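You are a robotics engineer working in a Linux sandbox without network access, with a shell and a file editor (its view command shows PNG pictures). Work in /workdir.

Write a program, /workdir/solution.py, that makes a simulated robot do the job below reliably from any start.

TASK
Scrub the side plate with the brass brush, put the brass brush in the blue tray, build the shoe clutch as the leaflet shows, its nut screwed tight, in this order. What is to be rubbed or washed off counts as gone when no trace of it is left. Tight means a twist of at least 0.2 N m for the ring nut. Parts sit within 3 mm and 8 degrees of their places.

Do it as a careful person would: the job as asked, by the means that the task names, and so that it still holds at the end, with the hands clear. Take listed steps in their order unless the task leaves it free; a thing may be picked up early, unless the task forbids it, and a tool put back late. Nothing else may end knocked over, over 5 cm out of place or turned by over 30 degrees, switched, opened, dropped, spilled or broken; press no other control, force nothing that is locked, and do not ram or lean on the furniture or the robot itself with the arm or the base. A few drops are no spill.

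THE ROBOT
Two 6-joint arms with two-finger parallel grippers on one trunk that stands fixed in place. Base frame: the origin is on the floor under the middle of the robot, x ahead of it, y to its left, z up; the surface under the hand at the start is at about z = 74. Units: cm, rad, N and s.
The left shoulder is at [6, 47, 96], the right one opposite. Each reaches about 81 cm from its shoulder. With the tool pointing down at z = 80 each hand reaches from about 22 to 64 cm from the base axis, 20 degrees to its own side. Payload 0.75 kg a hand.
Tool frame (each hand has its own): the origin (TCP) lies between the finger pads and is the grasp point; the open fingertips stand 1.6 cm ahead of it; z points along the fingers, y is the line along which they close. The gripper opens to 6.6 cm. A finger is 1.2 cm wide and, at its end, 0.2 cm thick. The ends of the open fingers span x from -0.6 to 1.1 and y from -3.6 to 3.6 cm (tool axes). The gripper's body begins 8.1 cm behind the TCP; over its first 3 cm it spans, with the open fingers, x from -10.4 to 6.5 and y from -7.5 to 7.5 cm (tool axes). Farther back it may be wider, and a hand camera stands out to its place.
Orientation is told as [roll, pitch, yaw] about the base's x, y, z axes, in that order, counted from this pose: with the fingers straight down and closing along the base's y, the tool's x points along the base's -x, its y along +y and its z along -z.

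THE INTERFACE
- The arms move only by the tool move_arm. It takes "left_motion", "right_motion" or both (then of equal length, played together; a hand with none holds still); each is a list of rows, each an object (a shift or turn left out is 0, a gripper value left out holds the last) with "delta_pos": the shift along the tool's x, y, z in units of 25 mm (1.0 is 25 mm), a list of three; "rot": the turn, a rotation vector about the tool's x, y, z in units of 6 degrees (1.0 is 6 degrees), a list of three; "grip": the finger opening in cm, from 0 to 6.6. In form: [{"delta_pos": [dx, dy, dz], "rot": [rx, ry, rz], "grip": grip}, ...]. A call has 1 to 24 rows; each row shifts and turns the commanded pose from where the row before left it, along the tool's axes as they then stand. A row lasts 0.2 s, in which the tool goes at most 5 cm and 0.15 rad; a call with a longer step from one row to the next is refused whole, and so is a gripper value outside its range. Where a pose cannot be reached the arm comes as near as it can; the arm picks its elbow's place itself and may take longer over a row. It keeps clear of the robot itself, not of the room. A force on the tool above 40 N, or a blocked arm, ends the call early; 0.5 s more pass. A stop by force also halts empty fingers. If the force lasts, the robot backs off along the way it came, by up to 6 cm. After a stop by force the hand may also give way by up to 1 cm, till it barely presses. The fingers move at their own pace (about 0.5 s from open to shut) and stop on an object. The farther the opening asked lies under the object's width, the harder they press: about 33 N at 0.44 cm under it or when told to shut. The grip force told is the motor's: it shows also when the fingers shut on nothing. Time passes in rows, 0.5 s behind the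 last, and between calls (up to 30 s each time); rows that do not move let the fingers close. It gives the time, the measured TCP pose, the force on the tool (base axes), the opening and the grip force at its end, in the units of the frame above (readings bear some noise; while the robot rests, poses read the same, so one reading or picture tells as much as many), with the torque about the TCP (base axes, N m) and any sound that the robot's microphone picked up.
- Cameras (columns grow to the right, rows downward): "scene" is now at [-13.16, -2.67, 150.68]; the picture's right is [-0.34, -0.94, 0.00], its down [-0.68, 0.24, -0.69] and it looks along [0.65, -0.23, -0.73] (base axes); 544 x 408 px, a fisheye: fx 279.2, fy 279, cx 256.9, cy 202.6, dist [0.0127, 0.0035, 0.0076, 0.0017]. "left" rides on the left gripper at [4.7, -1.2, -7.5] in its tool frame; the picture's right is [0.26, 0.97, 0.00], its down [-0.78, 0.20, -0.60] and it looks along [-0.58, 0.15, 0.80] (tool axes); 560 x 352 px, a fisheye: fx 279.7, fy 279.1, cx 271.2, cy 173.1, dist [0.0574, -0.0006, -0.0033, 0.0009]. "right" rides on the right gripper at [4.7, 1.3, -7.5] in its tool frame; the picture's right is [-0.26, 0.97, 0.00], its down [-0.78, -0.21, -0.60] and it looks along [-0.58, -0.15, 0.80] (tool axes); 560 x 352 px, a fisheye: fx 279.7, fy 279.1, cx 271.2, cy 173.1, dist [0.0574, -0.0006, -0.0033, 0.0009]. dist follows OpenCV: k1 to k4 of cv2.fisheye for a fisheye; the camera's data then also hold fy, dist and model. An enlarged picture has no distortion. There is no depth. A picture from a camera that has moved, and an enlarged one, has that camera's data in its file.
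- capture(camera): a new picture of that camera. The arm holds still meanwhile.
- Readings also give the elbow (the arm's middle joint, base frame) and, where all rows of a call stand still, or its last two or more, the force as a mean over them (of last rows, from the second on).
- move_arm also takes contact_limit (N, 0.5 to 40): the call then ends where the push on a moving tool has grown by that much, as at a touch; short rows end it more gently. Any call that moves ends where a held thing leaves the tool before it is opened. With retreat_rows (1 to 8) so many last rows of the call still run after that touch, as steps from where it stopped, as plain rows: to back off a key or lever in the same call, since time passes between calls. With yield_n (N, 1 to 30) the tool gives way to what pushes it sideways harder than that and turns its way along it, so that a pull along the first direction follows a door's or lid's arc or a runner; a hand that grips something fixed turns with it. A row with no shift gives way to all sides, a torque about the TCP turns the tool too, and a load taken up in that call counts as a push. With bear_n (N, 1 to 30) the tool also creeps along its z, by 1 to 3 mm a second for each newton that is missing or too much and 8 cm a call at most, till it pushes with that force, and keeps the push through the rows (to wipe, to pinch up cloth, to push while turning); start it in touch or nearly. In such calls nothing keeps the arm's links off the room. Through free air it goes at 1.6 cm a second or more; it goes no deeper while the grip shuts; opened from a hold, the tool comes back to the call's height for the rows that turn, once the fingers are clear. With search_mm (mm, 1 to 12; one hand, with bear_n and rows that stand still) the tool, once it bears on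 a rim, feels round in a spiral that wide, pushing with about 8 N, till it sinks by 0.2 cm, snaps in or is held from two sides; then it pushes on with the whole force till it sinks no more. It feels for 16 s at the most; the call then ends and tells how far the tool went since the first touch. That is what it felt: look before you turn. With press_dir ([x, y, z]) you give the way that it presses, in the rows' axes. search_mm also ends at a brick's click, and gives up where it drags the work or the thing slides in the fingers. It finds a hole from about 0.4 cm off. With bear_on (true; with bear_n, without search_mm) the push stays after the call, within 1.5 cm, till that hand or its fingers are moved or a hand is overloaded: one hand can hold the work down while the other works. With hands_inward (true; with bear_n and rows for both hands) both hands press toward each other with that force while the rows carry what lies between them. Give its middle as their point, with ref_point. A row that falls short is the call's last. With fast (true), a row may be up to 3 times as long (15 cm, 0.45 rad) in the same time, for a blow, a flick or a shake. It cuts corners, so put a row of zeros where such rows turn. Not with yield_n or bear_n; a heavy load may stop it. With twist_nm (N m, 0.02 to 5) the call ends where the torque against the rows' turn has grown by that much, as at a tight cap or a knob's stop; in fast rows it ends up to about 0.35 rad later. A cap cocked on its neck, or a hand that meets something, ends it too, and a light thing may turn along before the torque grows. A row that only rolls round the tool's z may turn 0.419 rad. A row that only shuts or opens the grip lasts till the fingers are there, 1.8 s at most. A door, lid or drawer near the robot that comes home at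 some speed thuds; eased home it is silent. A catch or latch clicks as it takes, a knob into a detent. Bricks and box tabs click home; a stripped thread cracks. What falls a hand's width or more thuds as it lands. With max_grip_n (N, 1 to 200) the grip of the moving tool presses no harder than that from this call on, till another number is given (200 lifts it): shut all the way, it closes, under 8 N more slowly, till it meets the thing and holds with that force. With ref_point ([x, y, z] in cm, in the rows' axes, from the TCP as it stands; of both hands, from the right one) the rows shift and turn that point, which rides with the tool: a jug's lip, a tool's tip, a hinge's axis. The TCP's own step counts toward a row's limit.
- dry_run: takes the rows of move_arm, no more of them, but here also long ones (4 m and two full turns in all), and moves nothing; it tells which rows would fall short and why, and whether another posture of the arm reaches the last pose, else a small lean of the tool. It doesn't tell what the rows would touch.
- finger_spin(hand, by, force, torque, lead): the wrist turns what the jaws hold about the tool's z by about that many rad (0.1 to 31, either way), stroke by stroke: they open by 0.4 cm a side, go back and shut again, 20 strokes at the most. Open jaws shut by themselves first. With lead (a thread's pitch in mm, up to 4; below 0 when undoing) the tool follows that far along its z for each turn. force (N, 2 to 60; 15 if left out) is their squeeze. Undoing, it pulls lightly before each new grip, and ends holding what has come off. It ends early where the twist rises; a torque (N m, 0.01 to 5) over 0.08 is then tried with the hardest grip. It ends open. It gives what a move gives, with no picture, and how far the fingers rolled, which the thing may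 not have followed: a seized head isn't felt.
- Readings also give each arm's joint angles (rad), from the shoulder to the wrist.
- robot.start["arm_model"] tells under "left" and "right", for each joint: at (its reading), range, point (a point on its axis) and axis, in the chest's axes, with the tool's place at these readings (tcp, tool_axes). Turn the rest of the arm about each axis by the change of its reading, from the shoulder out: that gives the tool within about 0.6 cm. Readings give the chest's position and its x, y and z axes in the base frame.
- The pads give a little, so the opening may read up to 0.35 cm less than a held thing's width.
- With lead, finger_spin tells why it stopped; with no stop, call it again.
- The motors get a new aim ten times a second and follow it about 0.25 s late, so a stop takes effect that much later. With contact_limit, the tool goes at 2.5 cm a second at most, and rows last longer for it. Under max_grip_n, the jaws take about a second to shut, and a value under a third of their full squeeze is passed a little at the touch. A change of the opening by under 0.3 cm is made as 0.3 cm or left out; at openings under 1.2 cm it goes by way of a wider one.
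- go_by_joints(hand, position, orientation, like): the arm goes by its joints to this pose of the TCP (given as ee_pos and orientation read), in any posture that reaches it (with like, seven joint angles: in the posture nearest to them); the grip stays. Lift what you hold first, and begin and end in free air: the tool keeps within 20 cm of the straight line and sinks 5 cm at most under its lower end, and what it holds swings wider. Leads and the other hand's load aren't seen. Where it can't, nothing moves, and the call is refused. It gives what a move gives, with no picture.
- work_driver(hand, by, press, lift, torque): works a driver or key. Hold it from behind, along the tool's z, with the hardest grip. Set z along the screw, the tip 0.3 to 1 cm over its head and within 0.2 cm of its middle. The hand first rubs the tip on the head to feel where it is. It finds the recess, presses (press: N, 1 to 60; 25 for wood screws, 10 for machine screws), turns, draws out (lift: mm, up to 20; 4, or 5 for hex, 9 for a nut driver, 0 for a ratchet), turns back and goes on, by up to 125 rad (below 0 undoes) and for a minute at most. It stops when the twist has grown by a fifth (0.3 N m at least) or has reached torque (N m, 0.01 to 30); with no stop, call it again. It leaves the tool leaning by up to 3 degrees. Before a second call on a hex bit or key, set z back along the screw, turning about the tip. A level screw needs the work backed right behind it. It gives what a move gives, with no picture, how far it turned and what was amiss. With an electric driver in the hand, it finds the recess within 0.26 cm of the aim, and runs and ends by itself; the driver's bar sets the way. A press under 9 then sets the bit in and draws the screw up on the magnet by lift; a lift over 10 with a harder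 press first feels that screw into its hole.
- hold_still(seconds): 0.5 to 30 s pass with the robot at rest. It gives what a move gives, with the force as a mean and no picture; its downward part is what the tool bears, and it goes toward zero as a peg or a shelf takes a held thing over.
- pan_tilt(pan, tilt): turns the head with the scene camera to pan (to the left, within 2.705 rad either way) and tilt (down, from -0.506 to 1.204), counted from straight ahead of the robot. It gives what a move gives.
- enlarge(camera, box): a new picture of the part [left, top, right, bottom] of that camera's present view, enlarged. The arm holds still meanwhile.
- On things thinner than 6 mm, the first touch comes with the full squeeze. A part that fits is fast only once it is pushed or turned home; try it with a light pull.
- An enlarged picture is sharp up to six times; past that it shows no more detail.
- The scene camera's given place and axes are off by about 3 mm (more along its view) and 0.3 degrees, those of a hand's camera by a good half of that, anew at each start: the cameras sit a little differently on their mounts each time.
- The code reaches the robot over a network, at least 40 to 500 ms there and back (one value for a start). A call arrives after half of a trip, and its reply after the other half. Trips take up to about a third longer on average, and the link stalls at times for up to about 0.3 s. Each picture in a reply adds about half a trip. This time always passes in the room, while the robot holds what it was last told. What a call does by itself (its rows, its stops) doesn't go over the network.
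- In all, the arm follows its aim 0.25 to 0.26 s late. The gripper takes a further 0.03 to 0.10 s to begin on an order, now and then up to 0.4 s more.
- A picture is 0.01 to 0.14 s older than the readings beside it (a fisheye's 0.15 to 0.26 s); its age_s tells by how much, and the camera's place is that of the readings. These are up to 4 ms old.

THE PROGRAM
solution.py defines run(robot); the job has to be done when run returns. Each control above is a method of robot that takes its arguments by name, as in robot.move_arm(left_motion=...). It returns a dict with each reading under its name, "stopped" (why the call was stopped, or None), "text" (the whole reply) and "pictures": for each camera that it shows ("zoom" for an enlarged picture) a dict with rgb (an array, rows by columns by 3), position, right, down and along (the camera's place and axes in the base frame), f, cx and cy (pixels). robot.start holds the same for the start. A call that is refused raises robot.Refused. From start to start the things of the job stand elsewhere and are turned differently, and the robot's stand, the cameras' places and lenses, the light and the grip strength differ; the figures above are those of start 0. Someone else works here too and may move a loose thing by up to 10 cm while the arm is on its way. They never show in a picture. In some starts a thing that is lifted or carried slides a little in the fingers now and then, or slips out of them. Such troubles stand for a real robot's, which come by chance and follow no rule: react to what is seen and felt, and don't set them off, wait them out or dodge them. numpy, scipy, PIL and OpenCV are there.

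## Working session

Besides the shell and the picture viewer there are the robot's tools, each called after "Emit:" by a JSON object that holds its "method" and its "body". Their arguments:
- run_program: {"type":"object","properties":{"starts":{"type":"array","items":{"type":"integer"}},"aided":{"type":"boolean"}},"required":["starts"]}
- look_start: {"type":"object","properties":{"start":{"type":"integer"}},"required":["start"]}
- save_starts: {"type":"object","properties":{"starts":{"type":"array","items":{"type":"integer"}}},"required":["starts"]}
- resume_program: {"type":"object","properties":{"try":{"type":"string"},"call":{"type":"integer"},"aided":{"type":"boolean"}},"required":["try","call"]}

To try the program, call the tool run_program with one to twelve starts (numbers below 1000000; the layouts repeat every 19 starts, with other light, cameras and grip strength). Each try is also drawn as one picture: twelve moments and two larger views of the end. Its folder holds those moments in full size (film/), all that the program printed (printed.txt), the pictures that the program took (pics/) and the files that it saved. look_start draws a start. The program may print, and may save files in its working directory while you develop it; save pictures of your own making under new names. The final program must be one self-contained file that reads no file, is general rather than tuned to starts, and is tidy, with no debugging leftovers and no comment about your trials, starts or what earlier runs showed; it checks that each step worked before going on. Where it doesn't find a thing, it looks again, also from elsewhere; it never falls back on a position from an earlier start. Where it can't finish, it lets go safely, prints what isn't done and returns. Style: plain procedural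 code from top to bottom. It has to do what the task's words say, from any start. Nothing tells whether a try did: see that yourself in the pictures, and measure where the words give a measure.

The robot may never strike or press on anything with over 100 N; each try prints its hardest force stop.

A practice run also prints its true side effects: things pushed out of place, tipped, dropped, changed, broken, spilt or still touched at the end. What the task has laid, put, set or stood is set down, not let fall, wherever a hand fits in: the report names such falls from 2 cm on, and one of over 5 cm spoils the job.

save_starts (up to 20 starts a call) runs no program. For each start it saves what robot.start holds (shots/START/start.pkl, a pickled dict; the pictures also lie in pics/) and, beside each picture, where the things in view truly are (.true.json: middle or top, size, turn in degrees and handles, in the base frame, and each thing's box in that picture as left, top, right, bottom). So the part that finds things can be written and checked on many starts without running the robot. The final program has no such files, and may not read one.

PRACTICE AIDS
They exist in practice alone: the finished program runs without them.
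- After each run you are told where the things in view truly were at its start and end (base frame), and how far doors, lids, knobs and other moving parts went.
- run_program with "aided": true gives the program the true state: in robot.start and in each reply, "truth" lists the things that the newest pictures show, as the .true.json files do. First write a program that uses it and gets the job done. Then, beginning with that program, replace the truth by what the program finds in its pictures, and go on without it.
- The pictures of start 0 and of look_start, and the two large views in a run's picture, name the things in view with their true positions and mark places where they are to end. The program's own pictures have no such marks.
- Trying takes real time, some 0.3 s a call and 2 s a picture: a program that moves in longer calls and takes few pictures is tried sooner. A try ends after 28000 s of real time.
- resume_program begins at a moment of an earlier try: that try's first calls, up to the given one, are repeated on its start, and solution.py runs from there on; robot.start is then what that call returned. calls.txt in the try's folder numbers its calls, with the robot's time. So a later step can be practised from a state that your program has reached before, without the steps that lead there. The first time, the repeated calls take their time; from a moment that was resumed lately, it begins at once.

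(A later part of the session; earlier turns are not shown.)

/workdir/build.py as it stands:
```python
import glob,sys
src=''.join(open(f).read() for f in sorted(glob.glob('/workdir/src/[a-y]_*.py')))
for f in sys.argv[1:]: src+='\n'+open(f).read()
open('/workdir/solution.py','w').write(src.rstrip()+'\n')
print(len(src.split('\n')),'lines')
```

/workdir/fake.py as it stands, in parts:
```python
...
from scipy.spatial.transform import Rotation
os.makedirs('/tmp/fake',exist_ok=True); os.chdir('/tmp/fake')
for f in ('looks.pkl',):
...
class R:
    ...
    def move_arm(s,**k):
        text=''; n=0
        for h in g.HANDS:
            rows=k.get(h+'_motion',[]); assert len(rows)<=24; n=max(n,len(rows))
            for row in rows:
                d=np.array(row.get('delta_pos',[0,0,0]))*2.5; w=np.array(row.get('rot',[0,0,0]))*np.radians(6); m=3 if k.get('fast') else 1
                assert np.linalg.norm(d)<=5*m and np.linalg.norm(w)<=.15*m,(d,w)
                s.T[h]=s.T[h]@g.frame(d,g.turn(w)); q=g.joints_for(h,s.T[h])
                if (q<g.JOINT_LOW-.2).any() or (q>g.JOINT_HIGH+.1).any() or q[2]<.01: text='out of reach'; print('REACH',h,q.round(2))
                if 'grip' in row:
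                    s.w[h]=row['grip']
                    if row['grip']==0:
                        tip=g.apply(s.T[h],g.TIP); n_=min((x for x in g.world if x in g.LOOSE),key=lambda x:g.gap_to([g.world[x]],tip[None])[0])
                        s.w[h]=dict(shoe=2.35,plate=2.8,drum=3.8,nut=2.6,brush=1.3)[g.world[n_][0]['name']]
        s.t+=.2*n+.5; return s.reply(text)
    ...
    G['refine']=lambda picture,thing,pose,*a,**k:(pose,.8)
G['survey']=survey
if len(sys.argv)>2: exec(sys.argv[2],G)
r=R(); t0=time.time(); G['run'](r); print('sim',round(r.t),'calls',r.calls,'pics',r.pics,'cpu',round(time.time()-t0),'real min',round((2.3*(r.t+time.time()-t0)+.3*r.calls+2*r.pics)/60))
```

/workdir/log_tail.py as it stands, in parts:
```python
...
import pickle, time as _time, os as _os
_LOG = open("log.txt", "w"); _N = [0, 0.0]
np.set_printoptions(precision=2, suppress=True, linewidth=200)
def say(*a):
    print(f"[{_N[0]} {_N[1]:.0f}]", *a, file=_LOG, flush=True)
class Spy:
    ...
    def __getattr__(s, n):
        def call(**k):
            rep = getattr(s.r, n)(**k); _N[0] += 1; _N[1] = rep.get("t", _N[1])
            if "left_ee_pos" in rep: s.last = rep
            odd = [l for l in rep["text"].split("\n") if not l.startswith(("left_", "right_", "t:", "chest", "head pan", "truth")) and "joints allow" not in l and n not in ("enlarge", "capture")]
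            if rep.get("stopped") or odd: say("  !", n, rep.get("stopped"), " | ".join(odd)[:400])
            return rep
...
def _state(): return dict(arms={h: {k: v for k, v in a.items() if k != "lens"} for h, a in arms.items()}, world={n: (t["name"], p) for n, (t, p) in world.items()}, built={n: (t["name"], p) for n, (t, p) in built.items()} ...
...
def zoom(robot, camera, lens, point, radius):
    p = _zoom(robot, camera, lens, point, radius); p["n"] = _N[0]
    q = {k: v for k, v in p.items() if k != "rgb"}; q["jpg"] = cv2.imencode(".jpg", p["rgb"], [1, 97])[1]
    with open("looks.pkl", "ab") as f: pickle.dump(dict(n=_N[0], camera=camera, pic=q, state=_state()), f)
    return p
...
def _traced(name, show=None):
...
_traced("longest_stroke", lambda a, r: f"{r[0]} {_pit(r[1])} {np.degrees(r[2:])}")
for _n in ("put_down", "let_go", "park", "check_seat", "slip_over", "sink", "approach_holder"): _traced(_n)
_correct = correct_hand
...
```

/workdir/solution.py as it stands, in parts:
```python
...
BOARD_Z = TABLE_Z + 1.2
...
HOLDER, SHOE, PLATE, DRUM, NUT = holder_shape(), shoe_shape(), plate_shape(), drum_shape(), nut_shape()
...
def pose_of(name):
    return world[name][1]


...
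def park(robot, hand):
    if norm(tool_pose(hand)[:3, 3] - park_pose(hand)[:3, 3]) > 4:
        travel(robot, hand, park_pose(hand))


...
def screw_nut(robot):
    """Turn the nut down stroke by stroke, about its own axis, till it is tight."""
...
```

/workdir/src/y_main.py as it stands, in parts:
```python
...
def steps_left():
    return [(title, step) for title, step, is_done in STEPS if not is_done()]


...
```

```bash
cd /workdir; python3 - <<'EOF'
s=open('log_tail.py').read()
s=s.replace('''"head pan", "truth"))''','''"head pan", "truth", "stops so far", "stopped in row"))''')
s=s.replace('''            if "left_ee_pos" in rep: s.last = rep
''','''            if "left_ee_pos" in rep: s.last = rep
            if n in ("enlarge", "capture"): _T[:] = rep.get("truth") or []
''')
s=s.replace('_N = [0, 0.0]','_N = [0, 0.0]; _T = []')
s=s.replace('''camera=camera, pic=q, state=_state())''','''camera=camera, pic=q, state=_state(), truth=list(_T))''')
s=s.replace('''for _n in ("put_down", "let_go", "park", "check_seat", "slip_over", "sink", "approach_holder"): _traced(_n)''',
'''_traced("plan_hand_over", lambda a, r: f"merit {r[0]:.2f} " + (f"{r[1][0]} at {r[1][2][:3, 3]} goal {r[2] is not None}" if r[1] else ""))
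_traced("rusty_sectors", lambda a, r: r.astype(int))
_traced("scrub_sector", lambda a, r: r)
for _n in ("put_down", "let_go", "check_seat", "slip_over", "sink", "approach_holder", "hand_over", "set_aside", "free_hand", "look_from_hand", "find_on_holder", "fit_shoe", "fit_plate", "fit_drum", "fit_nut"): _traced(_n)''')
s+='''def truth(*names): return [(t["name"][:12], t.get("centre"), t.get("yaw"), t.get("tilt")) for t in _T if any(n in t["name"] for n in names) and "centre" in t and "board" not in t["name"]]
_look_at = look_at
def look_at(robot, hand, fixture, reach=0.4):
    _look_at(robot, hand, fixture, reach)
    if "drum" in built and "nut" in world and fixture == "holder": say("    NUT", f"z{pose_of('nut')[2, 3] - BOARD_Z:.2f}", truth("nut", "drive"))
def _step(f):
    def g(robot):
        say("=====", f.__name__)
        try: f(robot); say("OK", f.__name__)
        except Exception as e: say("FAILED STEP", f.__name__, repr(e)); raise
    return g
STEPS = tuple((t, _step(f), d) for t, f, d in STEPS)
_run = run
def after(robot): pass
def before(robot): pass
def run(robot):
    robot = Spy(robot); before(robot); _run(robot); say("END", steps_left()); after(robot)
'''
open('log_tail.py','w').write(s)
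open('exp3.py','w').write('''def after(robot):
    global TIGHT
    if "tightening" in done:
        for TIGHT in (0.2, 0.12, 0.06):
            say("EXPERIMENT", TIGHT)
            screw_nut(robot)
        park(robot, "left"); park(robot, "right")
''')
s=open('fake.py').read()
s=s.replace("dict(shoe=2.35,plate=2.8,drum=3.8,nut=2.6,brush=1.3)","dict(shoe=2.35,plate=2.8,drum=3.8,nut=2.6,brush=1.4)")
s=s.replace("G['survey']=survey\n","G['survey']=survey; G['rusty_sectors']=lambda robot: np.zeros(6,bool)\n")
open('fake.py','w').write(s)
EOF
python3 build.py log_tail.py exp3.py; python3 -m pyflakes solution.py 2>/dev/null | head -20; (time python3 fake.py 0) 2>&1 | tail -20; grep -E "=====|FAILED|plan_move .*merit|END" /tmp/fake/log.txt | cut -c1-200 | head -60
```

```text
2077 lines
The job is done.
sim 873 calls 556 pics 227 cpu 28 real min 45

real	0m28.290s
user	0m25.519s
sys	0m2.774s
[5 6] ===== scrub_plate
[6 7]    -> plan_move left merit 0.89 p4>p5 to [36.01 35.98 73.56] yaw -150 goal False cpu0.5
[24 31]    -> plan_move left merit 1.45 p10>p5 to [35.35 17.76 77.3 ] yaw 0 goal True cpu0.0
[135 238] ===== stow_brush
[147 260] ===== fit_next_part
[147 260]    -> plan_move right merit 0.95 p41>p40 to [53.15  3.02 79.1 ] yaw 120 goal True cpu0.9
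[170 292] ===== fit_next_part
[170 292]    -> plan_move right merit 1.25 p46>p47 to [53.15  3.02 79.1 ] yaw -120 goal True cpu0.1
[195 327] ===== fit_next_part
[195 327]    -> plan_move right merit 0.82 p14>p5 to [ 31.33 -11.88  75.2 ] yaw -30 goal False cpu0.8
[213 347]    -> plan_move left merit 1.24 p47>p47 to [53.15  3.02 79.1 ] yaw -0 goal True cpu0.1
[239 383] ===== fit_next_part
[239 383]    -> plan_move left merit 0.72 p35>p35 to [53.15  3.02 80.45] yaw 120 goal True cpu1.0
[264 414] ===== fit_next_part
[264 414]    -> plan_move right merit 1.18 p54>p54 to [53.15  3.02 78.6 ] yaw -60 goal True cpu1.9
[295 450] ===== fit_next_part
[295 450]    -> plan_move left merit 1.34 p33>p33 to [53.15  3.02 84.4 ] yaw 50 goal True cpu4.5
[318 478] ===== screw_nut
[411 637] END []
```

```bash
cd /workdir; python3 t_survey.py 0 1 2 3 4 5 6 7 8 9 10 11 12 14 15 18 2>&1 | tail -20
```

```text
0 2s+0s 8 8 missing [] ['brush d0.5 y1 t3']
1 2s+1s 9 9 missing [] ['brush d1.1 y-5 t4']
2 2s+1s 7 8 missing [] ['tray d0.7 y-0 t0', 'brush d1.2 y-0 t-1']
3 2s+1s 7 7 missing [] ['tray d0.7 y0 t0', 'brush d0.4 y1 t4']
4 3s+0s 6 6 missing [] []
5 2s+1s 7 8 missing [] []
6 2s+1s 7 7 missing [] ['brush d0.1 y0 t5']
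7 2s+1s 7 7 missing [] ['brush d0.4 y-1 t4']
8 2s+0s 7 7 missing [] []
9 1s+1s 7 7 missing [] ['holder d1.2 y-0 t0', 'tray d1.1 y0 t0', 'shoe 1 d1.2 y0 t2', 'shoe 2 d1.3 y1 t2', 'shoe 3 d1.1 y-1 t1', 'plate d0.9 y2 t1', 'drum d1.3 y0 t1', 'nut d1.1 y0 t1', 'brush d1.6 y-8 t80']
10 2s+0s 6 6 missing [] ['holder d0.8 y-0 t0', 'tray d0.9 y-0 t0', 'shoe 3 d0.8 y-0 t1', 'drum d0.9 y0 t1', 'plate d0.7 y2 t0']
11 2s+1s 8 8 missing [] ['shoe 3 d0.2 y0 t6']
12 1s+0s 5 5 missing [] []
14 2s+0s 6 6 missing [] []
15 2s+0s 4 4 missing [] ['holder d1.2 y0 t0', 'tray d1.5 y-0 t0', 'brush d1.1 y1 t5', 'shoe 1 d1.3 y1 t1', 'shoe 2 d1.0 y1 t1', 'shoe 3 d1.0 y-1 t2', 'plate d1.0 y-1 t1', 'drum d1.3 y0 t1', 'nut d1.3 y0 t1']
18 2s+0s 4 4 missing [] []
```

```bash
cd /workdir; sed -i "s#os.makedirs('/tmp/fake',exist_ok=True); os.chdir('/tmp/fake')#os.makedirs('/tmp/fake'+sys.argv[1],exist_ok=True); os.chdir('/tmp/fake'+sys.argv[1])#" fake.py; python3 build.py log_tail.py; export OMP_NUM_THREADS=1 OPENBLAS_NUM_THREADS=1; for i in 1 2 3 4 5 6 7 8 9 10 11 12 14 15 18; do echo $i; done | xargs -P2 -I{} sh -c 'python3 fake.py {} > /tmp/fake{}.out 2>&1'; for i in 1 2 3 4 5 6 7 8 9 10 11 12 14 15 18; do echo "== $i: $(tail -3 /tmp/fake$i.out | cut -c1-150| tr '\n' ' ') $(grep -c REACH /tmp/fake$i.out)"; grep -E "plan_move .*merit|plan_hand_over merit" /tmp/fake$i/log.txt | sed -E 's/.*plan_move (.)[a-z]* merit ([-0-9.]*) ([^ ]*) .*goal (.).*/\1\2 \3 \4/; s/.*plan_hand_over/HO/' | head -16 | tr '\n' '|'; echo; done
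```

```text
2069 lines
== 1: The job is done. sim 637 calls 406 pics 173 cpu 18 real min 33  0
l1.45 p32>p5 T|r1.29 p40>p40 T|r1.14 p33f>p33f T|r0.60 p22f>p13f F|l1.01 p40>p40 T|l0.72 p35>p35 T|r1.32 p37>p47 T|l1.14 p45>p47 T|
== 2: The job is done. sim 651 calls 410 pics 175 cpu 20 real min 34  0
HO merit 0.86 right at [34.6   4.43 83.26] goal True cpu1.8|r1.13 p46>p47 T|r0.92 p41>p40 T|r0.81 p6>p5 F|l1.24 p40>p40 T|l0.72 p35>p35 T|r1.18 p54>p54 T|l1.35 p32>p33 T|
== 3: The job is done. sim 667 calls 419 pics 177 cpu 25 real min 34  0
l1.28 p5>p5 T|r0.90 p33>p33 F|l1.35 p40>p40 T|r0.84 p15>p5 F|l1.27 p40>p40 T|r0.82 p24f>p5 F|l1.24 p47>p47 T|l0.72 p35>p35 T|r0.90 p24>p24 F|l1.38 p33>p33 T|r0.66 p53>p54 T|
== 4: The job is done. sim 698 calls 446 pics 187 cpu 20 real min 36  0
r0.91 p27>p29 F|l1.41 p10>p5 T|r0.99 p55>p54 T|r0.84 p4>p5 F|l1.27 p40>p40 T|r0.77 p43>p13 F|l1.22 p40>p40 T|l0.72 p35>p35 T|r1.17 p54>p54 T|l1.35 p40>p40 T|
== 5: The job is done. sim 590 calls 382 pics 165 cpu 22 real min 31  0
l0.93 p13>p18 F|l1.45 p11>p5 T|r1.17 p47>p47 T|r1.35 p40>p40 T|r0.84 p19>p5 F|l1.29 p40>p40 T|l0.72 p35>p35 T|r1.38 p33>p33 T|l1.27 p31>p33 T|
== 6: The job is done. sim 612 calls 403 pics 174 cpu 18 real min 32  0
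r0.16 p13>p7 F|l0.09 p33>p38 F|l1.45 p10>p5 T|r1.32 p40>p40 T|r0.86 p5>p5 F|r1.29 p40>p40 T|r0.10 p5>p5 F|l0.35 p54>p54 T|r0.71 p35>p35 T|r1.32 p47>p47 T|l0.42 p52>p54 T|
== 7: The job is done. sim 593 calls 381 pics 164 cpu 21 real min 31  0
l0.63 p26>p29 F|l1.45 p10>p5 T|r1.10 p41>p40 T|r1.29 p41>p40 T|r0.42 p15f>p5 F|l0.75 p47>p47 T|r0.72 p35>p35 T|r1.38 p33>p33 T|l0.88 p52>p54 T|
== 8: The job is done. sim 636 calls 409 pics 176 cpu 18 real min 33  0
l1.29 p20>p5 T|r1.14 p39>p40 T|r0.85 p4>p5 F|l1.28 p40>p40 T|r1.18 p39>p40 T|l0.72 p35>p35 T|r1.20 p54>p54 T|l1.35 p39>p40 T|
== 9: Trouble: no hand can take the brush where it is to go Not done: scrubbing the side plate, putting the brush in the tray, fitting the parts, screwing the nut tight. sim 7 calls 5 pics 82 cpu 7 real min 3  0
HO merit -9.00  cpu0.1|HO merit -9.00  cpu0.1|HO merit -9.00  cpu0.1|HO merit -9.00  cpu0.1|HO merit -9.00  cpu0.1|HO merit -9.00  cpu0.1|HO merit -9.00  cpu0.1|HO merit -9.00  cpu0.1|HO merit -9.00  cpu0.1|HO merit -9.00  cpu0.1|HO merit -9.00  cpu0.1|HO merit -9.00  cpu0.1|HO merit -9.00  cpu0.1|HO merit -9.00  cpu0.1|HO merit -9.00  cpu0.1|HO merit -9.00  cpu0.1|
== 10: The job is done. sim 615 calls 391 pics 170 cpu 17 real min 32  0
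l1.02 p10>p5 T|l1.33 p41>p40 T|r1.20 p41>p40 T|r1.25 p47>p47 T|l0.72 p35>p35 T|r1.18 p54>p54 T|l1.35 p38>p40 T|
== 11: The job is done. sim 661 calls 422 pics 178 cpu 21 real min 34  0
HO merit 0.87 right at [35.68  7.22 82.59] goal True cpu2.9|r1.19 p40>p40 T|r1.12 p34f>p33f T|r0.66 p32>p13 F|l1.06 p40>p40 T|l0.72 p35>p35 T|r1.34 p50>p40 T|l1.26 p52>p54 T|
== 12: The job is done. sim 634 calls 406 pics 175 cpu 21 real min 33  0
HO merit 0.83 right at [38.84  0.75 82.9 ] goal True cpu1.9|r1.20 p47>p47 T|r0.81 p21>p5 F|l1.25 p47>p47 T|r0.84 p40f>p40f T|l0.72 p35>p35 T|r1.16 p54>p54 T|l1.35 p37>p40 T|
== 14: The job is done. sim 610 calls 392 pics 168 cpu 19 real min 32  0
l0.87 p31>p29 F|l1.45 p10>p5 T|r1.29 p40>p40 T|r1.14 p32f>p33f T|r0.60 p21f>p5 F|l0.99 p40>p40 T|l0.72 p35>p35 T|r1.32 p41>p40 T|l1.28 p38f>p54 T|
== 15: The job is done. sim 642 calls 422 pics 177 cpu 19 real min 33  0
l1.07 p7>p5 T|r0.74 p46>p47 F|l1.35 p40>p40 T|r0.80 p14>p13 F|l1.23 p40>p40 T|r0.80 p4>p5 F|l1.22 p40>p40 T|l0.72 p35>p35 T|r0.49 p48>p47 F|l1.38 p33>p33 T|l1.38 p32>p33 T|
== 18: The job is done. sim 668 calls 444 pics 188 cpu 19 real min 35  0
l0.92 p13>p6 F|l1.45 p11>p5 T|r0.62 p40>p40 F|l1.08 p47>p47 T|r0.81 p45>p54 T|r0.76 p38>p54 T|l0.72 p35>p35 T|r0.77 p55>p54 T|l1.17 p45>p47 T|
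```

```bash
cd /workdir; python3 build.py log_tail.py exp3.py; cp -r src src_bak5
```

```text
2077 lines
```

Emit:
{"method": "run_program", "body": {"starts": [1,2,3,4,6,7,8,11,13,14,16,17], "aided": true}}

```text
start 1: the program ran to its end; ended at 729 s after 585 calls; force stops 0; side effects: none; picture: runs/010_start1/film.png
truly, at the start (base frame, cm): brass brush middle [37.3, 1.4, 76.9], turned -26.0 degrees; side plate middle [38.0, 12.6, 76.7], turned -90.0 degrees; tin top [53.1, 20.2, 75.6], turned -90.0 degrees; clutch shoe middle [57.2, -15.9, 75.9], turned 37.0 degrees; clutch shoe middle [39.7, -9.6, 75.9], turned 172.0 degrees; clutch shoe middle [30.6, -28.3, 75.5], turned -50.0 degrees; clutch drum middle [43.3, -29.9, 77.3], turned 163.0 degrees; ring nut middle [52.3, 8.1, 75.8], turned 89.0 degrees; blue tray middle [53.1, 20.2, 76.1], turned -90.0 degrees; shoe clutch board middle [47.8, -2.0, 75.4], turned -90.0 degrees; drive plate on its holder middle [53.3, -2.0, 80.1], turned -90.0 degrees; orange washing basket middle [69.2, 39.4, 78.2], turned -90.0 degrees
truly, at the end (base frame, cm): brass brush middle [53.6, 20.2, 76.7], turned -180.0 degrees; side plate middle [44.4, 0.9, 76.2], turned -92.0 degrees; tin top [53.6, 20.2, 75.6], turned -90.0 degrees; clutch shoe middle [50.8, -0.7, 79.2], turned 119.0 degrees; clutch shoe middle [54.0, -4.9, 79.2], turned -120.0 degrees; clutch shoe middle [56.1, -0.1, 79.2], turned 0.0 degrees; clutch drum middle [43.3, -30.0, 77.3], turned 163.0 degrees; ring nut middle [52.6, 8.1, 75.8], turned 89.0 degrees; blue tray middle [53.6, 20.2, 76.1], turned -90.0 degrees
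Trouble: the plate has slipped out of the left hand
Trouble: the plate is not clear to see in the left hand
Trouble: the plate is not clear to see in the left hand
Trouble: the plate has slipped out of the left hand
Trouble: the fingers do not get around the plate
Trouble: the fingers do not get around the plate
Trouble: the plate has slipped out of the left hand
Trouble: the fingers do not get around the plate
Trouble: the fingers do not get around the plate
Trouble: the fingers do not get around the plate
Trouble: the fingers do not get around the plate
Trouble: the fingers do not get around the plate
Trouble: the fingers do not get around the plate
Trouble: the fingers do not get around the plate
Trouble: the plate is not where it was seen
Trouble: the fingers do not get around the plate
Not done: fitting the parts, screwing the nut tight.

start 2: the program ran to its end; ended at 937 s after 532 calls; force stops 1, the hardest at 40 N; side effects: none; picture: runs/010_start2/film.png
truly, at the start (base frame, cm): brass brush middle [29.9, -2.7, 75.5], turned -60.0 degrees; side plate middle [38.0, 17.6, 76.7], turned -90.0 degrees; tin top [53.1, 25.2, 75.6], turned -90.0 degrees; clutch shoe middle [47.5, -10.6, 75.9], turned -38.0 degrees; clutch shoe middle [43.3, -22.2, 75.9], turned -164.0 degrees; clutch shoe middle [35.0, -16.0, 75.9], turned -38.0 degrees; clutch drum middle [57.5, -16.2, 77.6], turned -90.0 degrees; ring nut middle [57.4, 13.5, 75.8], turned -22.0 degrees; shoe clutch board middle [47.8, 3.0, 75.4], turned -90.0 degrees; drive plate on its holder middle [53.3, 3.0, 80.1], turned -90.0 degrees; blue tray middle [53.1, 25.2, 76.1], turned -90.0 degrees
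truly, at the end (base frame, cm): brass brush middle [43.1, -8.6, 76.6], turned -96.0 degrees; side plate middle [38.1, 17.3, 76.9], turned -88.0 degrees; tin top [53.1, 25.2, 75.6], turned -90.0 degrees; clutch shoe middle [47.6, -10.5, 75.9], turned -38.0 degrees; clutch shoe middle [43.4, -22.3, 75.9], turned -163.0 degrees; clutch shoe middle [39.1, -18.6, 75.9], turned -110.0 degrees; clutch drum middle [57.5, -16.2, 77.6], turned -90.0 degrees; ring nut middle [57.4, 13.5, 75.8], turned -22.0 degrees; blue tray middle [53.1, 25.2, 76.1], turned -90.0 degrees; orange washing basket middle [69.1, 43.3, 78.2], turned -86.0 degrees; blue work shirt middle [71.2, 44.3, 78.8], its own corners (two of the hem, then the upper outer ends) [[69.7, 53.6, 74.8], [73.2, 43.4, 74.6], [57.7, 51.3, 75.6], [76.7, 51.7, 74.5]], the middle of its top edge [68.8, 32.9, 74.8], 12% lying open
Trouble: the fingers shut to 0.0 cm on the brush
Trouble: the fingers do not get around the brush
Trouble: the fingers do not get around the brush
Trouble: the fingers shut to 0.0 cm on the brush
Trouble: the fingers do not get around the brush
Trouble: the fingers do not get around the brush
Trouble: the brush is not where it was seen
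Trouble: the brush is not where it was seen
Trouble: the brush is not where it was seen
Trouble: the left arm did not get through: stopped in row 4 (left hand): the force on the tool passed its limit at 40 N (the readings are from after the stop); the commanded pose is now the measured one
Trouble: the brush is not where it was seen
Trouble: the brush is not where it was seen
Trouble: the brush is not where it was seen
Trouble: the brush is not where it was seen
Trouble: the brush is not where it was seen
Trouble: the brush is not where it was seen
Not done: scrubbing the side plate, putting the brush in the tray, fitting the parts, screwing the nut tight.

start 3: the program ran to its end; ended at 704 s after 574 calls; force stops 6, the hardest at 52 N; side effects: none; picture: runs/010_start3/film.png
truly, at the start (base frame, cm): brass brush middle [37.3, 6.0, 76.8], turned -90.0 degrees; side plate middle [38.0, 22.6, 76.7], turned -90.0 degrees; tin top [53.1, 30.2, 75.6], turned -90.0 degrees; clutch shoe middle [47.6, -5.6, 75.9], turned -38.0 degrees; clutch shoe middle [39.7, -19.2, 75.7], turned 131.0 degrees; clutch shoe middle [31.0, -14.1, 75.7], turned 91.0 degrees; clutch drum middle [56.6, -17.8, 77.6], turned 160.0 degrees; ring nut middle [59.7, -2.2, 75.8], turned -174.0 degrees; blue tray middle [53.1, 30.2, 76.1], turned -90.0 degrees; shoe clutch board middle [47.8, 8.0, 75.4], turned -90.0 degrees; drive plate on its holder middle [53.3, 8.0, 80.1], turned -90.0 degrees
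truly, at the end (base frame, cm): brass brush middle [53.2, 30.0, 76.7], turned 0.0 degrees; side plate middle [35.5, 23.9, 75.3], turned 130.0 degrees; tin top [52.9, 30.2, 75.6], turned -90.0 degrees; clutch shoe middle [50.6, 9.1, 79.2], turned 119.0 degrees; clutch shoe middle [55.8, 9.8, 79.2], turned 0.0 degrees; clutch shoe middle [53.8, 4.9, 79.2], turned -120.0 degrees; clutch drum middle [56.6, -17.9, 77.6], turned 160.0 degrees; ring nut middle [59.8, -2.3, 75.8], turned -174.0 degrees; blue tray middle [52.9, 30.2, 76.1], turned -90.0 degrees
Trouble: the fingers do not get around the shoe 3
Trouble: the shoe 3 has slipped out of the right hand
Trouble: the plate has slipped out of the left hand
Trouble: the plate is not clear to see in the left hand
Trouble: the plate has slipped out of the left hand
Trouble: the plate has slipped out of the left hand
Trouble: the plate is not clear to see in the left hand
Trouble: the plate has slipped out of the left hand
Trouble: the plate has slipped out of the left hand
Trouble: the plate has slipped out of the left hand
Trouble: the plate is not clear to see in the left hand
Trouble: the plate has slipped out of the left hand
Trouble: the plate is not clear to see in the left hand
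Trouble: the fingers do not get around the plate
Trouble: the fingers do not get around the plate
Trouble: the fingers do not get around the plate
Not done: fitting the parts, screwing the nut tight.

start 4: the program ran to its end; ended at 1180 s after 842 calls; force stops 8, the hardest at 40 N; side effects: none; picture: runs/010_start4/film.png
truly, at the start (base frame, cm): brass brush middle [37.9, -20.2, 75.5], turned -85.0 degrees; side plate middle [38.0, 17.6, 76.7], turned -90.0 degrees; tin top [53.1, 25.2, 75.6], turned -90.0 degrees; clutch shoe middle [44.6, -8.3, 75.9], turned -104.0 degrees; clutch shoe middle [44.9, -19.7, 75.9], turned -112.0 degrees; clutch shoe middle [31.0, -20.2, 75.6], turned 115.0 degrees; clutch drum middle [57.5, -16.2, 77.6], turned -90.0 degrees; ring nut middle [32.5, -0.7, 75.8], turned 97.0 degrees; blue tray middle [53.1, 25.2, 76.1], turned -90.0 degrees; shoe clutch board middle [47.8, 3.0, 75.4], turned -90.0 degrees; drive plate on its holder middle [53.3, 3.0, 80.1], turned -90.0 degrees
truly, at the end (base frame, cm): brass brush middle [51.5, 25.1, 77.2], turned -1.0 degrees; side plate middle [53.3, 3.0, 80.1], turned 120.0 degrees; tin top [53.1, 25.2, 75.6], turned -90.0 degrees; clutch shoe middle [53.7, 0.0, 79.2], turned -120.0 degrees; clutch shoe middle [50.5, 4.2, 79.2], turned 120.0 degrees; clutch shoe middle [55.8, 4.8, 79.2], turned 0.0 degrees; clutch drum middle [53.6, 0.6, 85.9], turned 105.0 degrees; ring nut middle [32.5, -0.7, 75.8], turned 97.0 degrees; blue tray middle [53.1, 25.2, 76.1], turned -90.0 degrees
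Trouble: the shoe 2 is not where it was seen
Trouble: the shoe 2 is not where it was seen
Trouble: the plate is not clear to see in the left hand
Trouble: the right arm did not get through: stopped in row 4 (right hand): the force on the tool passed its limit at 40 N (the readings are from after the stop); the commanded pose is now the measured one
Trouble: the right arm did not get through: stopped in row 5 (right hand): the force on the tool passed its limit at 40 N (the readings are from after the stop); the commanded pose is now the measured one
Trouble: the drum is not clear to see
Trouble: the drum is nowhere to be seen
Trouble: the drum is nowhere to be seen
Trouble: the drum is nowhere to be seen
Trouble: the drum is nowhere to be seen
Trouble: the drum is nowhere to be seen
Trouble: the drum is nowhere to be seen
Trouble: the drum is nowhere to be seen
Trouble: the drum is nowhere to be seen
Trouble: the drum is nowhere to be seen
Trouble: the drum is nowhere to be seen
Not done: fitting the parts, screwing the nut tight.

start 6: the program ran to its end; ended at 897 s after 665 calls; force stops 2, the hardest at 40 N; side effects: none; picture: runs/010_start6/film.png
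truly, at the start (base frame, cm): brass brush middle [39.8, -6.2, 76.8], turned -131.0 degrees; side plate middle [43.0, 7.6, 76.7], turned -90.0 degrees; tin top [58.1, 15.2, 75.6], turned -90.0 degrees; clutch shoe middle [49.4, -19.2, 75.9], turned 164.0 degrees; clutch shoe middle [51.0, -31.4, 75.9], turned 90.0 degrees; clutch shoe middle [40.1, -26.0, 75.9], turned -38.0 degrees; clutch drum middle [61.0, -27.9, 77.6], turned -178.0 degrees; ring nut middle [62.7, 4.3, 75.8], turned -176.0 degrees; shoe clutch board middle [52.8, -7.0, 75.4], turned -90.0 degrees; blue tray middle [58.1, 15.2, 76.1], turned -90.0 degrees; drive plate on its holder middle [58.3, -7.0, 80.1], turned -90.0 degrees
truly, at the end (base frame, cm): brass brush middle [59.6, 15.5, 76.7], turned 178.0 degrees; side plate middle [40.5, 9.9, 75.3], turned 113.0 degrees; tin top [59.9, 15.9, 75.6], turned -91.0 degrees; clutch shoe middle [55.3, -6.0, 79.2], turned 120.0 degrees; clutch shoe middle [58.5, -10.2, 79.2], turned -120.0 degrees; clutch shoe middle [60.6, -5.4, 79.2], turned 0.0 degrees; clutch drum middle [61.0, -27.9, 77.6], turned -179.0 degrees; ring nut middle [62.8, 4.3, 75.8], turned -176.0 degrees
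Trouble: the brush lies so in the hand that its place is out of reach
Trouble: the shoe 3 is not where it was seen
Trouble: the shoe 3 lies so in the hand that its place is out of reach
Trouble: the plate has slipped out of the right hand
Trouble: the plate is not clear to see in the right hand
Trouble: the plate has slipped out of the right hand
Trouble: the plate has slipped out of the right hand
Trouble: the plate is not clear to see in the right hand
Trouble: the plate has slipped out of the right hand
Trouble: the plate has slipped out of the right hand
Trouble: the plate has slipped out of the right hand
Trouble: the plate has slipped out of the right hand
Trouble: the plate has slipped out of the right hand
Trouble: the plate has slipped out of the right hand
Trouble: the plate has slipped out of the right hand
Trouble: the plate has slipped out of the right hand
Not done: fitting the parts, screwing the nut tight.

start 7: the program crashed; ended at 1078 s after 641 calls; force stops 0; side effects: sc nut is still touched; picture: runs/010_start7/film.png
truly, at the start (base frame, cm): brass brush middle [37.3, -9.0, 76.8], turned -90.0 degrees; side plate middle [38.0, 7.6, 76.7], turned -90.0 degrees; tin top [53.1, 15.2, 75.6], turned -90.0 degrees; clutch shoe middle [45.0, -19.7, 75.9], turned -114.0 degrees; clutch shoe middle [32.1, -13.7, 75.9], turned -14.0 degrees; clutch shoe middle [30.8, -23.2, 75.7], turned 33.0 degrees; clutch drum middle [48.6, -32.5, 77.6], turned 87.0 degrees; ring nut middle [52.2, 7.2, 75.8], turned -73.0 degrees; shoe clutch board middle [47.8, -7.0, 75.4], turned -90.0 degrees; blue tray middle [53.1, 15.2, 76.1], turned -90.0 degrees; drive plate on its holder middle [53.3, -7.0, 80.1], turned -90.0 degrees;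 orange washing basket middle [63.3, 32.6, 78.2], turned -91.0 degrees; blue work shirt middle [65.6, 33.4, 78.8], its own corners (two of the hem, then the upper outer ends) [[64.9, 42.8, 74.8], [67.5, 32.3, 74.6], [52.7, 41.5, 75.6], [71.7, 40.2, 74.5]], the middle of its top edge [62.1, 22.3, 74.8], 12% lying open
truly, at the end (base frame, cm): brass brush middle [53.7, 15.0, 76.7], turned 179.0 degrees; side plate middle [52.9, -7.5, 80.1], turned -3.0 degrees; tin top [52.9, 14.8, 75.6], turned -90.0 degrees; clutch shoe middle [53.2, -10.5, 79.2], turned -122.0 degrees; clutch shoe middle [50.2, -6.2, 79.2], turned 117.0 degrees; clutch shoe middle [55.4, -5.8, 79.2], turned -3.0 degrees; clutch drum middle [52.9, -7.5, 81.0], turned -164.0 degrees; ring nut middle [52.9, -7.5, 84.0], turned -169.0 degrees; drive plate on its holder middle [52.9, -7.5, 80.1], turned -92.0 degrees; shoe clutch board middle [47.4, -7.4, 75.4], turned -90.0 degrees; shoe clutch leaflet middle [78.0, -5.0, 87.3], turned -85.0 degrees; blue tray middle [52.9, 14.8, 76.1], turned -90.0 degrees; orange washing basket middle [63.5, 32.6, 78.2], turned -91.0 degrees; blue work shirt middle [65.8, 33.4, 78.7], its own corners (two of the hem, then the upper outer ends) [[65.1, 42.8, 74.8], [67.7, 32.3, 74.6], [52.8, 41.5, 75.6], [71.9, 40.2, 74.5]], the middle of its top edge [62.3, 22.3, 74.8], 12% lying open
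Trouble: the fingers shut to 0.0 cm on the brush
The job is done.
Traceback (most recent call last):
  File "solution.py", line 2068, in run
    robot = Spy(robot); before(robot); _run(robot); say("END", steps_left()); after(robot)
                                                                              ~~~~~^^^^^^^
  File "solution.py", line 2075, in after
    screw_nut(robot)
    ~~~~~~~~~^^^^^^^
  File "solution.py", line 1924, in screw_nut
    turn_nut_down(robot, heights)
    ~~~~~~~~~~~~~^^^^^^^^^^^^^^^^
  File "solution.py", line 1907, in turn_nut_down
    look(last if free else None)
    ~~~~^^^^^^^^^^^^^^^^^^^^^^^^
  File "solution.py", line 1881, in look
    look_at(robot, hand, "holder", 0.6 if yaw in errors else 2.0)
    ~~~~~~~^^^^^^^^^^^^^^^^^^^^^^^^^^^^^^^^^^^^^^^^^^^^^^^^^^^^^^
  File "solution.py", line 2055, in look_at
    _look_at(robot, hand, fixture, reach)
    ~~~~~~~~^^^^^^^^^^^^^^^^^^^^^^^^^^^^^
  File "solution.py", line 1385, in look_at
    see_load(picture, hand)
    ~~~~~~~~^^^^^^^^^^^^^^^
  File "solution.py", line 1359, in see_load
    check_load(hand)
    ~~~~~~~~~~^^^^^^
  File "solution.py", line 605, in check_load
    raise Failed(f"the {arms[hand]['holds']} has slipped out of the {hand} hand")
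<run_path>.Failed: the nut has slipped out of the right hand

start 8: the program ran to its end; ended at 725 s after 557 calls; force stops 9, the hardest at 50 N; side effects: none; picture: runs/010_start8/film.png
truly, at the start (base frame, cm): brass brush middle [34.7, -4.3, 76.1], turned 45.0 degrees; side plate middle [38.0, 17.6, 76.7], turned -90.0 degrees; tin top [53.1, 25.2, 75.6], turned -90.0 degrees; clutch shoe middle [47.6, -10.5, 75.9], turned -38.0 degrees; clutch shoe middle [42.1, -18.2, 75.9], turned -38.0 degrees; clutch shoe middle [33.0, -18.8, 75.9], turned 175.0 degrees; clutch drum middle [56.5, -22.2, 77.6], turned 0.0 degrees; ring nut middle [39.6, 24.9, 75.8], turned -92.0 degrees; shoe clutch board middle [47.8, 3.0, 75.4], turned -90.0 degrees; drive plate on its holder middle [53.3, 3.0, 80.1], turned -90.0 degrees; blue tray middle [53.1, 25.2, 76.1], turned -90.0 degrees
truly, at the end (base frame, cm): brass brush middle [53.9, 25.4, 76.7], turned -1.0 degrees; side plate middle [38.0, 13.7, 75.3], turned 65.0 degrees; tin top [53.2, 25.1, 75.6], turned -90.0 degrees; clutch shoe middle [53.9, -0.1, 79.2], turned -121.0 degrees; clutch shoe middle [55.9, 4.9, 79.2], turned 0.0 degrees; clutch shoe middle [50.6, 4.2, 79.2], turned 120.0 degrees; clutch drum middle [56.6, -22.3, 77.6], turned 0.0 degrees; ring nut middle [39.7, 24.8, 75.8], turned -92.0 degrees; blue tray middle [53.2, 25.1, 76.1], turned -90.0 degrees
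Trouble: the plate has slipped out of the left hand
Trouble: the plate has slipped out of the left hand
Trouble: the plate is not clear to see in the left hand
Trouble: the plate has slipped out of the left hand
Trouble: the plate has slipped out of the left hand
Trouble: the plate has slipped out of the left hand
Trouble: the plate is not clear to see in the left hand
Trouble: the plate lies so in the hand that its place is out of reach
Trouble: the fingers do not get around the plate
Trouble: the fingers do not get around the plate
Trouble: the fingers do not get around the plate
Trouble: the fingers do not get around the plate
Trouble: the fingers do not get around the plate
Trouble: the fingers do not get around the plate
Trouble: the fingers do not get around the plate
Trouble: the fingers do not get around the plate
Not done: fitting the parts, screwing the nut tight.

start 11: the program ran to its end; ended at 634 s after 503 calls; force stops 3, the hardest at 40 N; side effects: none; picture: runs/010_start11/film.png
truly, at the start (base frame, cm): brass brush middle [35.9, 2.5, 76.0], turned 19.0 degrees; side plate middle [38.0, 12.6, 76.7], turned -90.0 degrees; tin top [53.1, 20.2, 75.6], turned -90.0 degrees; clutch shoe middle [47.5, -15.6, 75.9], turned -38.0 degrees; clutch shoe middle [40.7, -25.4, 75.9], turned 54.0 degrees; clutch shoe middle [30.9, -21.8, 75.7], turned 15.0 degrees; clutch drum middle [55.1, -29.7, 77.3], turned 35.0 degrees; ring nut middle [54.4, 8.3, 75.8], turned 149.0 degrees; shoe clutch board middle [47.8, -2.0, 75.4], turned -90.0 degrees; drive plate on its holder middle [53.3, -2.0, 80.1], turned -90.0 degrees; blue tray middle [53.1, 20.2, 76.1], turned -90.0 degrees
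truly, at the end (base frame, cm): brass brush middle [56.2, 19.7, 77.2], turned 179.0 degrees; side plate middle [53.4, -2.1, 80.1], turned 120.0 degrees; tin top [53.9, 20.1, 75.6], turned -89.0 degrees; clutch shoe middle [50.6, -0.8, 79.2], turned 119.0 degrees; clutch shoe middle [55.8, -0.1, 79.2], turned 0.0 degrees; clutch drum middle [32.4, -13.2, 77.6], turned 119.0 degrees; ring nut middle [54.4, 8.3, 75.8], turned 149.0 degrees; blue tray middle [53.9, 20.1, 76.1], turned -89.0 degrees
Trouble: the tray is not where it was seen
Trouble: the plate has slipped out of the left hand
Trouble: the plate has slipped out of the left hand
Trouble: the plate has slipped out of the left hand
Trouble: the drum is not clear to see
Trouble: no hand can take the drum where it is to go
Trouble: no hand can take the drum where it is to go
Trouble: no hand can take the drum where it is to go
Trouble: no hand can take the drum where it is to go
Trouble: no hand can take the drum where it is to go
Trouble: no hand can take the drum where it is to go
Trouble: no hand can take the drum where it is to go
Trouble: no hand can take the drum where it is to go
Trouble: no hand can take the drum where it is to go
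Trouble: no hand can take the drum where it is to go
Trouble: no hand can take the drum where it is to go
Not done: fitting the parts, screwing the nut tight.

start 13: the program ran to its end; ended at 1274 s after 960 calls; force stops 0; side effects: none; picture: runs/010_start13/film.png
truly, at the start (base frame, cm): brass brush middle [34.0, 3.3, 76.8], turned -122.0 degrees; side plate middle [38.0, 17.6, 76.7], turned -90.0 degrees; tin top [53.1, 25.2, 75.6], turned -90.0 degrees; clutch shoe middle [32.5, -14.2, 75.9], turned -73.0 degrees; clutch shoe middle [42.0, -18.3, 75.9], turned -38.0 degrees; clutch shoe middle [31.5, -23.8, 75.5], turned 14.0 degrees; clutch drum middle [57.5, -16.2, 77.6], turned -90.0 degrees; ring nut middle [57.6, -7.5, 75.8], turned -175.0 degrees; shoe clutch board middle [47.8, 3.0, 75.4], turned -90.0 degrees; drive plate on its holder middle [53.3, 3.0, 80.1], turned -90.0 degrees; blue tray middle [53.1, 25.2, 76.1], turned -90.0 degrees
truly, at the end (base frame, cm): brass brush middle [52.1, 25.0, 76.7], turned -1.0 degrees; side plate middle [53.9, 3.3, 83.2], turned -16.0 degrees; tin top [53.2, 25.2, 75.6], turned -90.0 degrees; clutch shoe middle [55.8, 4.8, 79.2], turned -1.0 degrees; clutch shoe middle [53.7, -0.1, 79.2], turned -121.0 degrees; clutch shoe middle [50.5, 4.1, 79.2], turned 119.0 degrees; clutch drum middle [57.5, -16.2, 77.6], turned -90.0 degrees; ring nut middle [57.6, -7.5, 75.8], turned -175.0 degrees; blue tray middle [53.2, 25.2, 76.1], turned -90.0 degrees; orange washing basket middle [62.2, 43.9, 78.2], turned -92.0 degrees; blue work shirt middle [64.4, 44.7, 78.8], its own corners (two of the hem, then the upper outer ends) [[63.8, 54.1, 74.8], [66.3, 43.6, 74.6], [51.6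, 53.0, 75.6], [70.6, 51.5, 74.5]], the middle of its top edge [60.8, 33.6, 74.8], 12% lying open
Trouble: the shoe 3 has slipped out of the left hand
Trouble: the right arm did not get through: out of reach
Trouble: the right arm did not get through: out of reach
Trouble: the plate has slipped out of the left hand
Trouble: the plate lies so in the hand that its place is out of reach
Trouble: the plate has slipped out of the left hand
Trouble: the plate is nowhere to be seen
Trouble: the plate is nowhere to be seen
Trouble: the plate is nowhere to be seen
Trouble: the plate is nowhere to be seen
Trouble: the plate is nowhere to be seen
Trouble: the plate is nowhere to be seen
Trouble: the plate is nowhere to be seen
Trouble: the plate is nowhere to be seen
Trouble: the plate is nowhere to be seen
Trouble: the plate is nowhere to be seen
Not done: fitting the parts, screwing the nut tight.

start 14: the program ran to its end; ended at 1770 s after 1018 calls; force stops 0; side effects: none; picture: runs/010_start14/film.png
truly, at the start (base frame, cm): brass brush middle [36.6, -9.5, 76.3], turned -53.0 degrees; side plate middle [38.0, 12.6, 76.7], turned -90.0 degrees; tin top [53.1, 20.2, 75.6], turned -90.0 degrees; clutch shoe middle [47.5, -15.6, 75.9], turned -38.0 degrees; clutch shoe middle [41.0, -28.8, 75.7], turned 81.0 degrees; clutch shoe middle [32.1, -22.4, 75.9], turned -78.0 degrees; clutch drum middle [57.5, -21.2, 77.6], turned -90.0 degrees; ring nut middle [30.4, 13.5, 75.4], turned -90.0 degrees; blue tray middle [53.1, 20.2, 76.1], turned -90.0 degrees; shoe clutch board middle [47.8, -2.0, 75.4], turned -90.0 degrees; drive plate on its holder middle [53.3, -2.0, 80.1], turned -90.0 degrees
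truly, at the end (base frame, cm): brass brush middle [54.7, 19.6, 76.7], turned 179.0 degrees; side plate middle [53.8, -1.6, 83.2], turned -40.0 degrees; tin top [53.2, 20.2, 75.6], turned -90.0 degrees; clutch shoe middle [53.8, -5.0, 79.2], turned -120.0 degrees; clutch shoe middle [55.9, -0.2, 79.2], turned -1.0 degrees; clutch shoe middle [50.7, -0.8, 79.2], turned 121.0 degrees; clutch drum middle [57.6, -21.2, 77.6], turned -90.0 degrees; ring nut middle [30.1, 13.5, 75.4], turned -101.0 degrees; blue tray middle [53.2, 20.2, 76.1], turned -90.0 degrees
Trouble: the fingers shut to 0.0 cm on the brush
Trouble: the plate has slipped out of the left hand
Trouble: the fingers do not get around the plate
Trouble: the holder is not where it was seen
Trouble: the plate is nowhere to be seen
Trouble: the plate is nowhere to be seen
Trouble: the plate is nowhere to be seen
Trouble: the plate is nowhere to be seen
Trouble: the plate is nowhere to be seen
Trouble: the plate is nowhere to be seen
Trouble: the plate is nowhere to be seen
Trouble: the plate is nowhere to be seen
Trouble: the plate is nowhere to be seen
Trouble: the plate is nowhere to be seen
Trouble: the plate is nowhere to be seen
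Trouble: the plate is nowhere to be seen
Not done: fitting the parts, screwing the nut tight.

start 16: the program ran to its end; ended at 759 s after 574 calls; force stops 7, the hardest at 40 N; side effects: none; picture: runs/010_start16/film.png
truly, at the start (base frame, cm): brass brush middle [37.3, 1.0, 76.8], turned -90.0 degrees; side plate middle [38.0, 17.6, 76.7], turned -90.0 degrees; tin top [53.1, 25.2, 75.6], turned -90.0 degrees; clutch shoe middle [46.4, -19.6, 75.9], turned 25.0 degrees; clutch shoe middle [31.0, 3.7, 75.6], turned -19.0 degrees; clutch shoe middle [38.0, -17.8, 75.9], turned -158.0 degrees; clutch drum middle [57.5, -16.2, 77.6], turned -90.0 degrees; ring nut middle [58.7, 15.9, 75.8], turned -139.0 degrees; shoe clutch board middle [47.8, 3.0, 75.4], turned -90.0 degrees; drive plate on its holder middle [53.3, 3.0, 80.1], turned -90.0 degrees; blue tray middle [53.1, 25.2, 76.1], turned -90.0 degrees
truly, at the end (base frame, cm): brass brush middle [54.0, 24.6, 76.7], turned 179.0 degrees; side plate middle [37.3, 14.2, 75.3], turned -105.0 degrees; tin top [53.3, 25.1, 75.6], turned -90.0 degrees; clutch shoe middle [50.7, 4.1, 79.2], turned 120.0 degrees; clutch shoe middle [53.8, -0.1, 79.2], turned -120.0 degrees; clutch shoe middle [55.9, 4.8, 79.2], turned 0.0 degrees; clutch drum middle [57.6, -16.3, 77.6], turned -90.0 degrees; ring nut middle [58.9, 15.8, 75.8], turned -139.0 degrees; blue tray middle [53.3, 25.1, 76.1], turned -90.0 degrees; orange washing basket middle [67.9, 43.3, 78.2], turned -94.0 degrees
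Trouble: the left arm did not get through: out of reach
Trouble: the shoe 2 has slipped out of the right hand
Trouble: the shoe 2 is not where it was seen
Trouble: the plate has slipped out of the left hand
Trouble: the plate has slipped out of the left hand
Trouble: the plate has slipped out of the left hand
Trouble: the plate has slipped out of the left hand
Trouble: the fingers do not get around the plate
Trouble: the fingers do not get around the plate
Trouble: the plate is not clear to see in the left hand
Trouble: the fingers do not get around the plate
Trouble: the fingers do not get around the plate
Trouble: the fingers do not get around the plate
Trouble: the fingers do not get around the plate
Trouble: the fingers do not get around the plate
Trouble: the fingers do not get around the plate
Not done: fitting the parts, screwing the nut tight.

start 17: the program ran to its end; ended at 653 s after 518 calls; force stops 0; side effects: none; picture: runs/010_start17/film.png
truly, at the start (base frame, cm): brass brush middle [43.2, -1.4, 76.8], turned -45.0 degrees; side plate middle [43.0, 12.6, 76.7], turned -90.0 degrees; tin top [58.1, 20.2, 75.6], turned -90.0 degrees; clutch shoe middle [43.2, -14.5, 75.9], turned 149.0 degrees; clutch shoe middle [50.9, -29.2, 75.6], turned -15.0 degrees; clutch shoe middle [36.8, -25.1, 75.9], turned -146.0 degrees; clutch drum middle [62.5, -21.2, 77.6], turned -90.0 degrees; ring nut middle [51.8, 8.9, 75.8], turned -160.0 degrees; blue tray middle [58.1, 20.2, 76.1], turned -90.0 degrees; shoe clutch board middle [52.8, -2.0, 75.4], turned -90.0 degrees; drive plate on its holder middle [58.3, -2.0, 80.1], turned -90.0 degrees
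truly, at the end (base frame, cm): brass brush middle [58.8, 20.3, 76.7], turned -178.0 degrees; side plate middle [57.8, -0.4, 80.9], turned 17.0 degrees; tin top [58.3, 20.0, 75.6], turned -90.0 degrees; clutch shoe middle [54.5, 0.9, 79.2], turned 122.0 degrees; clutch shoe middle [57.8, -3.2, 79.2], turned -119.0 degrees; clutch shoe middle [59.8, 1.6, 79.2], turned 1.0 degrees; clutch drum middle [62.8, -21.4, 77.6], turned -90.0 degrees; ring nut middle [53.9, 8.1, 75.8], turned -152.0 degrees
Trouble: the plate has slipped out of the left hand
Trouble: the plate has slipped out of the left hand
Trouble: the plate has slipped out of the left hand
Trouble: the plate has slipped out of the left hand
Trouble: the fingers do not get around the plate
Trouble: the fingers do not get around the plate
Trouble: the plate has slipped out of the left hand
Trouble: the plate has slipped out of the left hand
Trouble: the plate is not where it was seen
Trouble: the fingers do not get around the plate
Trouble: the plate is not clear to see in the left hand
Trouble: no hand can take the plate where it is to go
Trouble: no hand can take the plate where it is to go
Trouble: no hand can take the plate where it is to go
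Trouble: no hand can take the plate where it is to go
Trouble: no hand can take the plate where it is to go
Not done: fitting the parts, screwing the nut tight.
```

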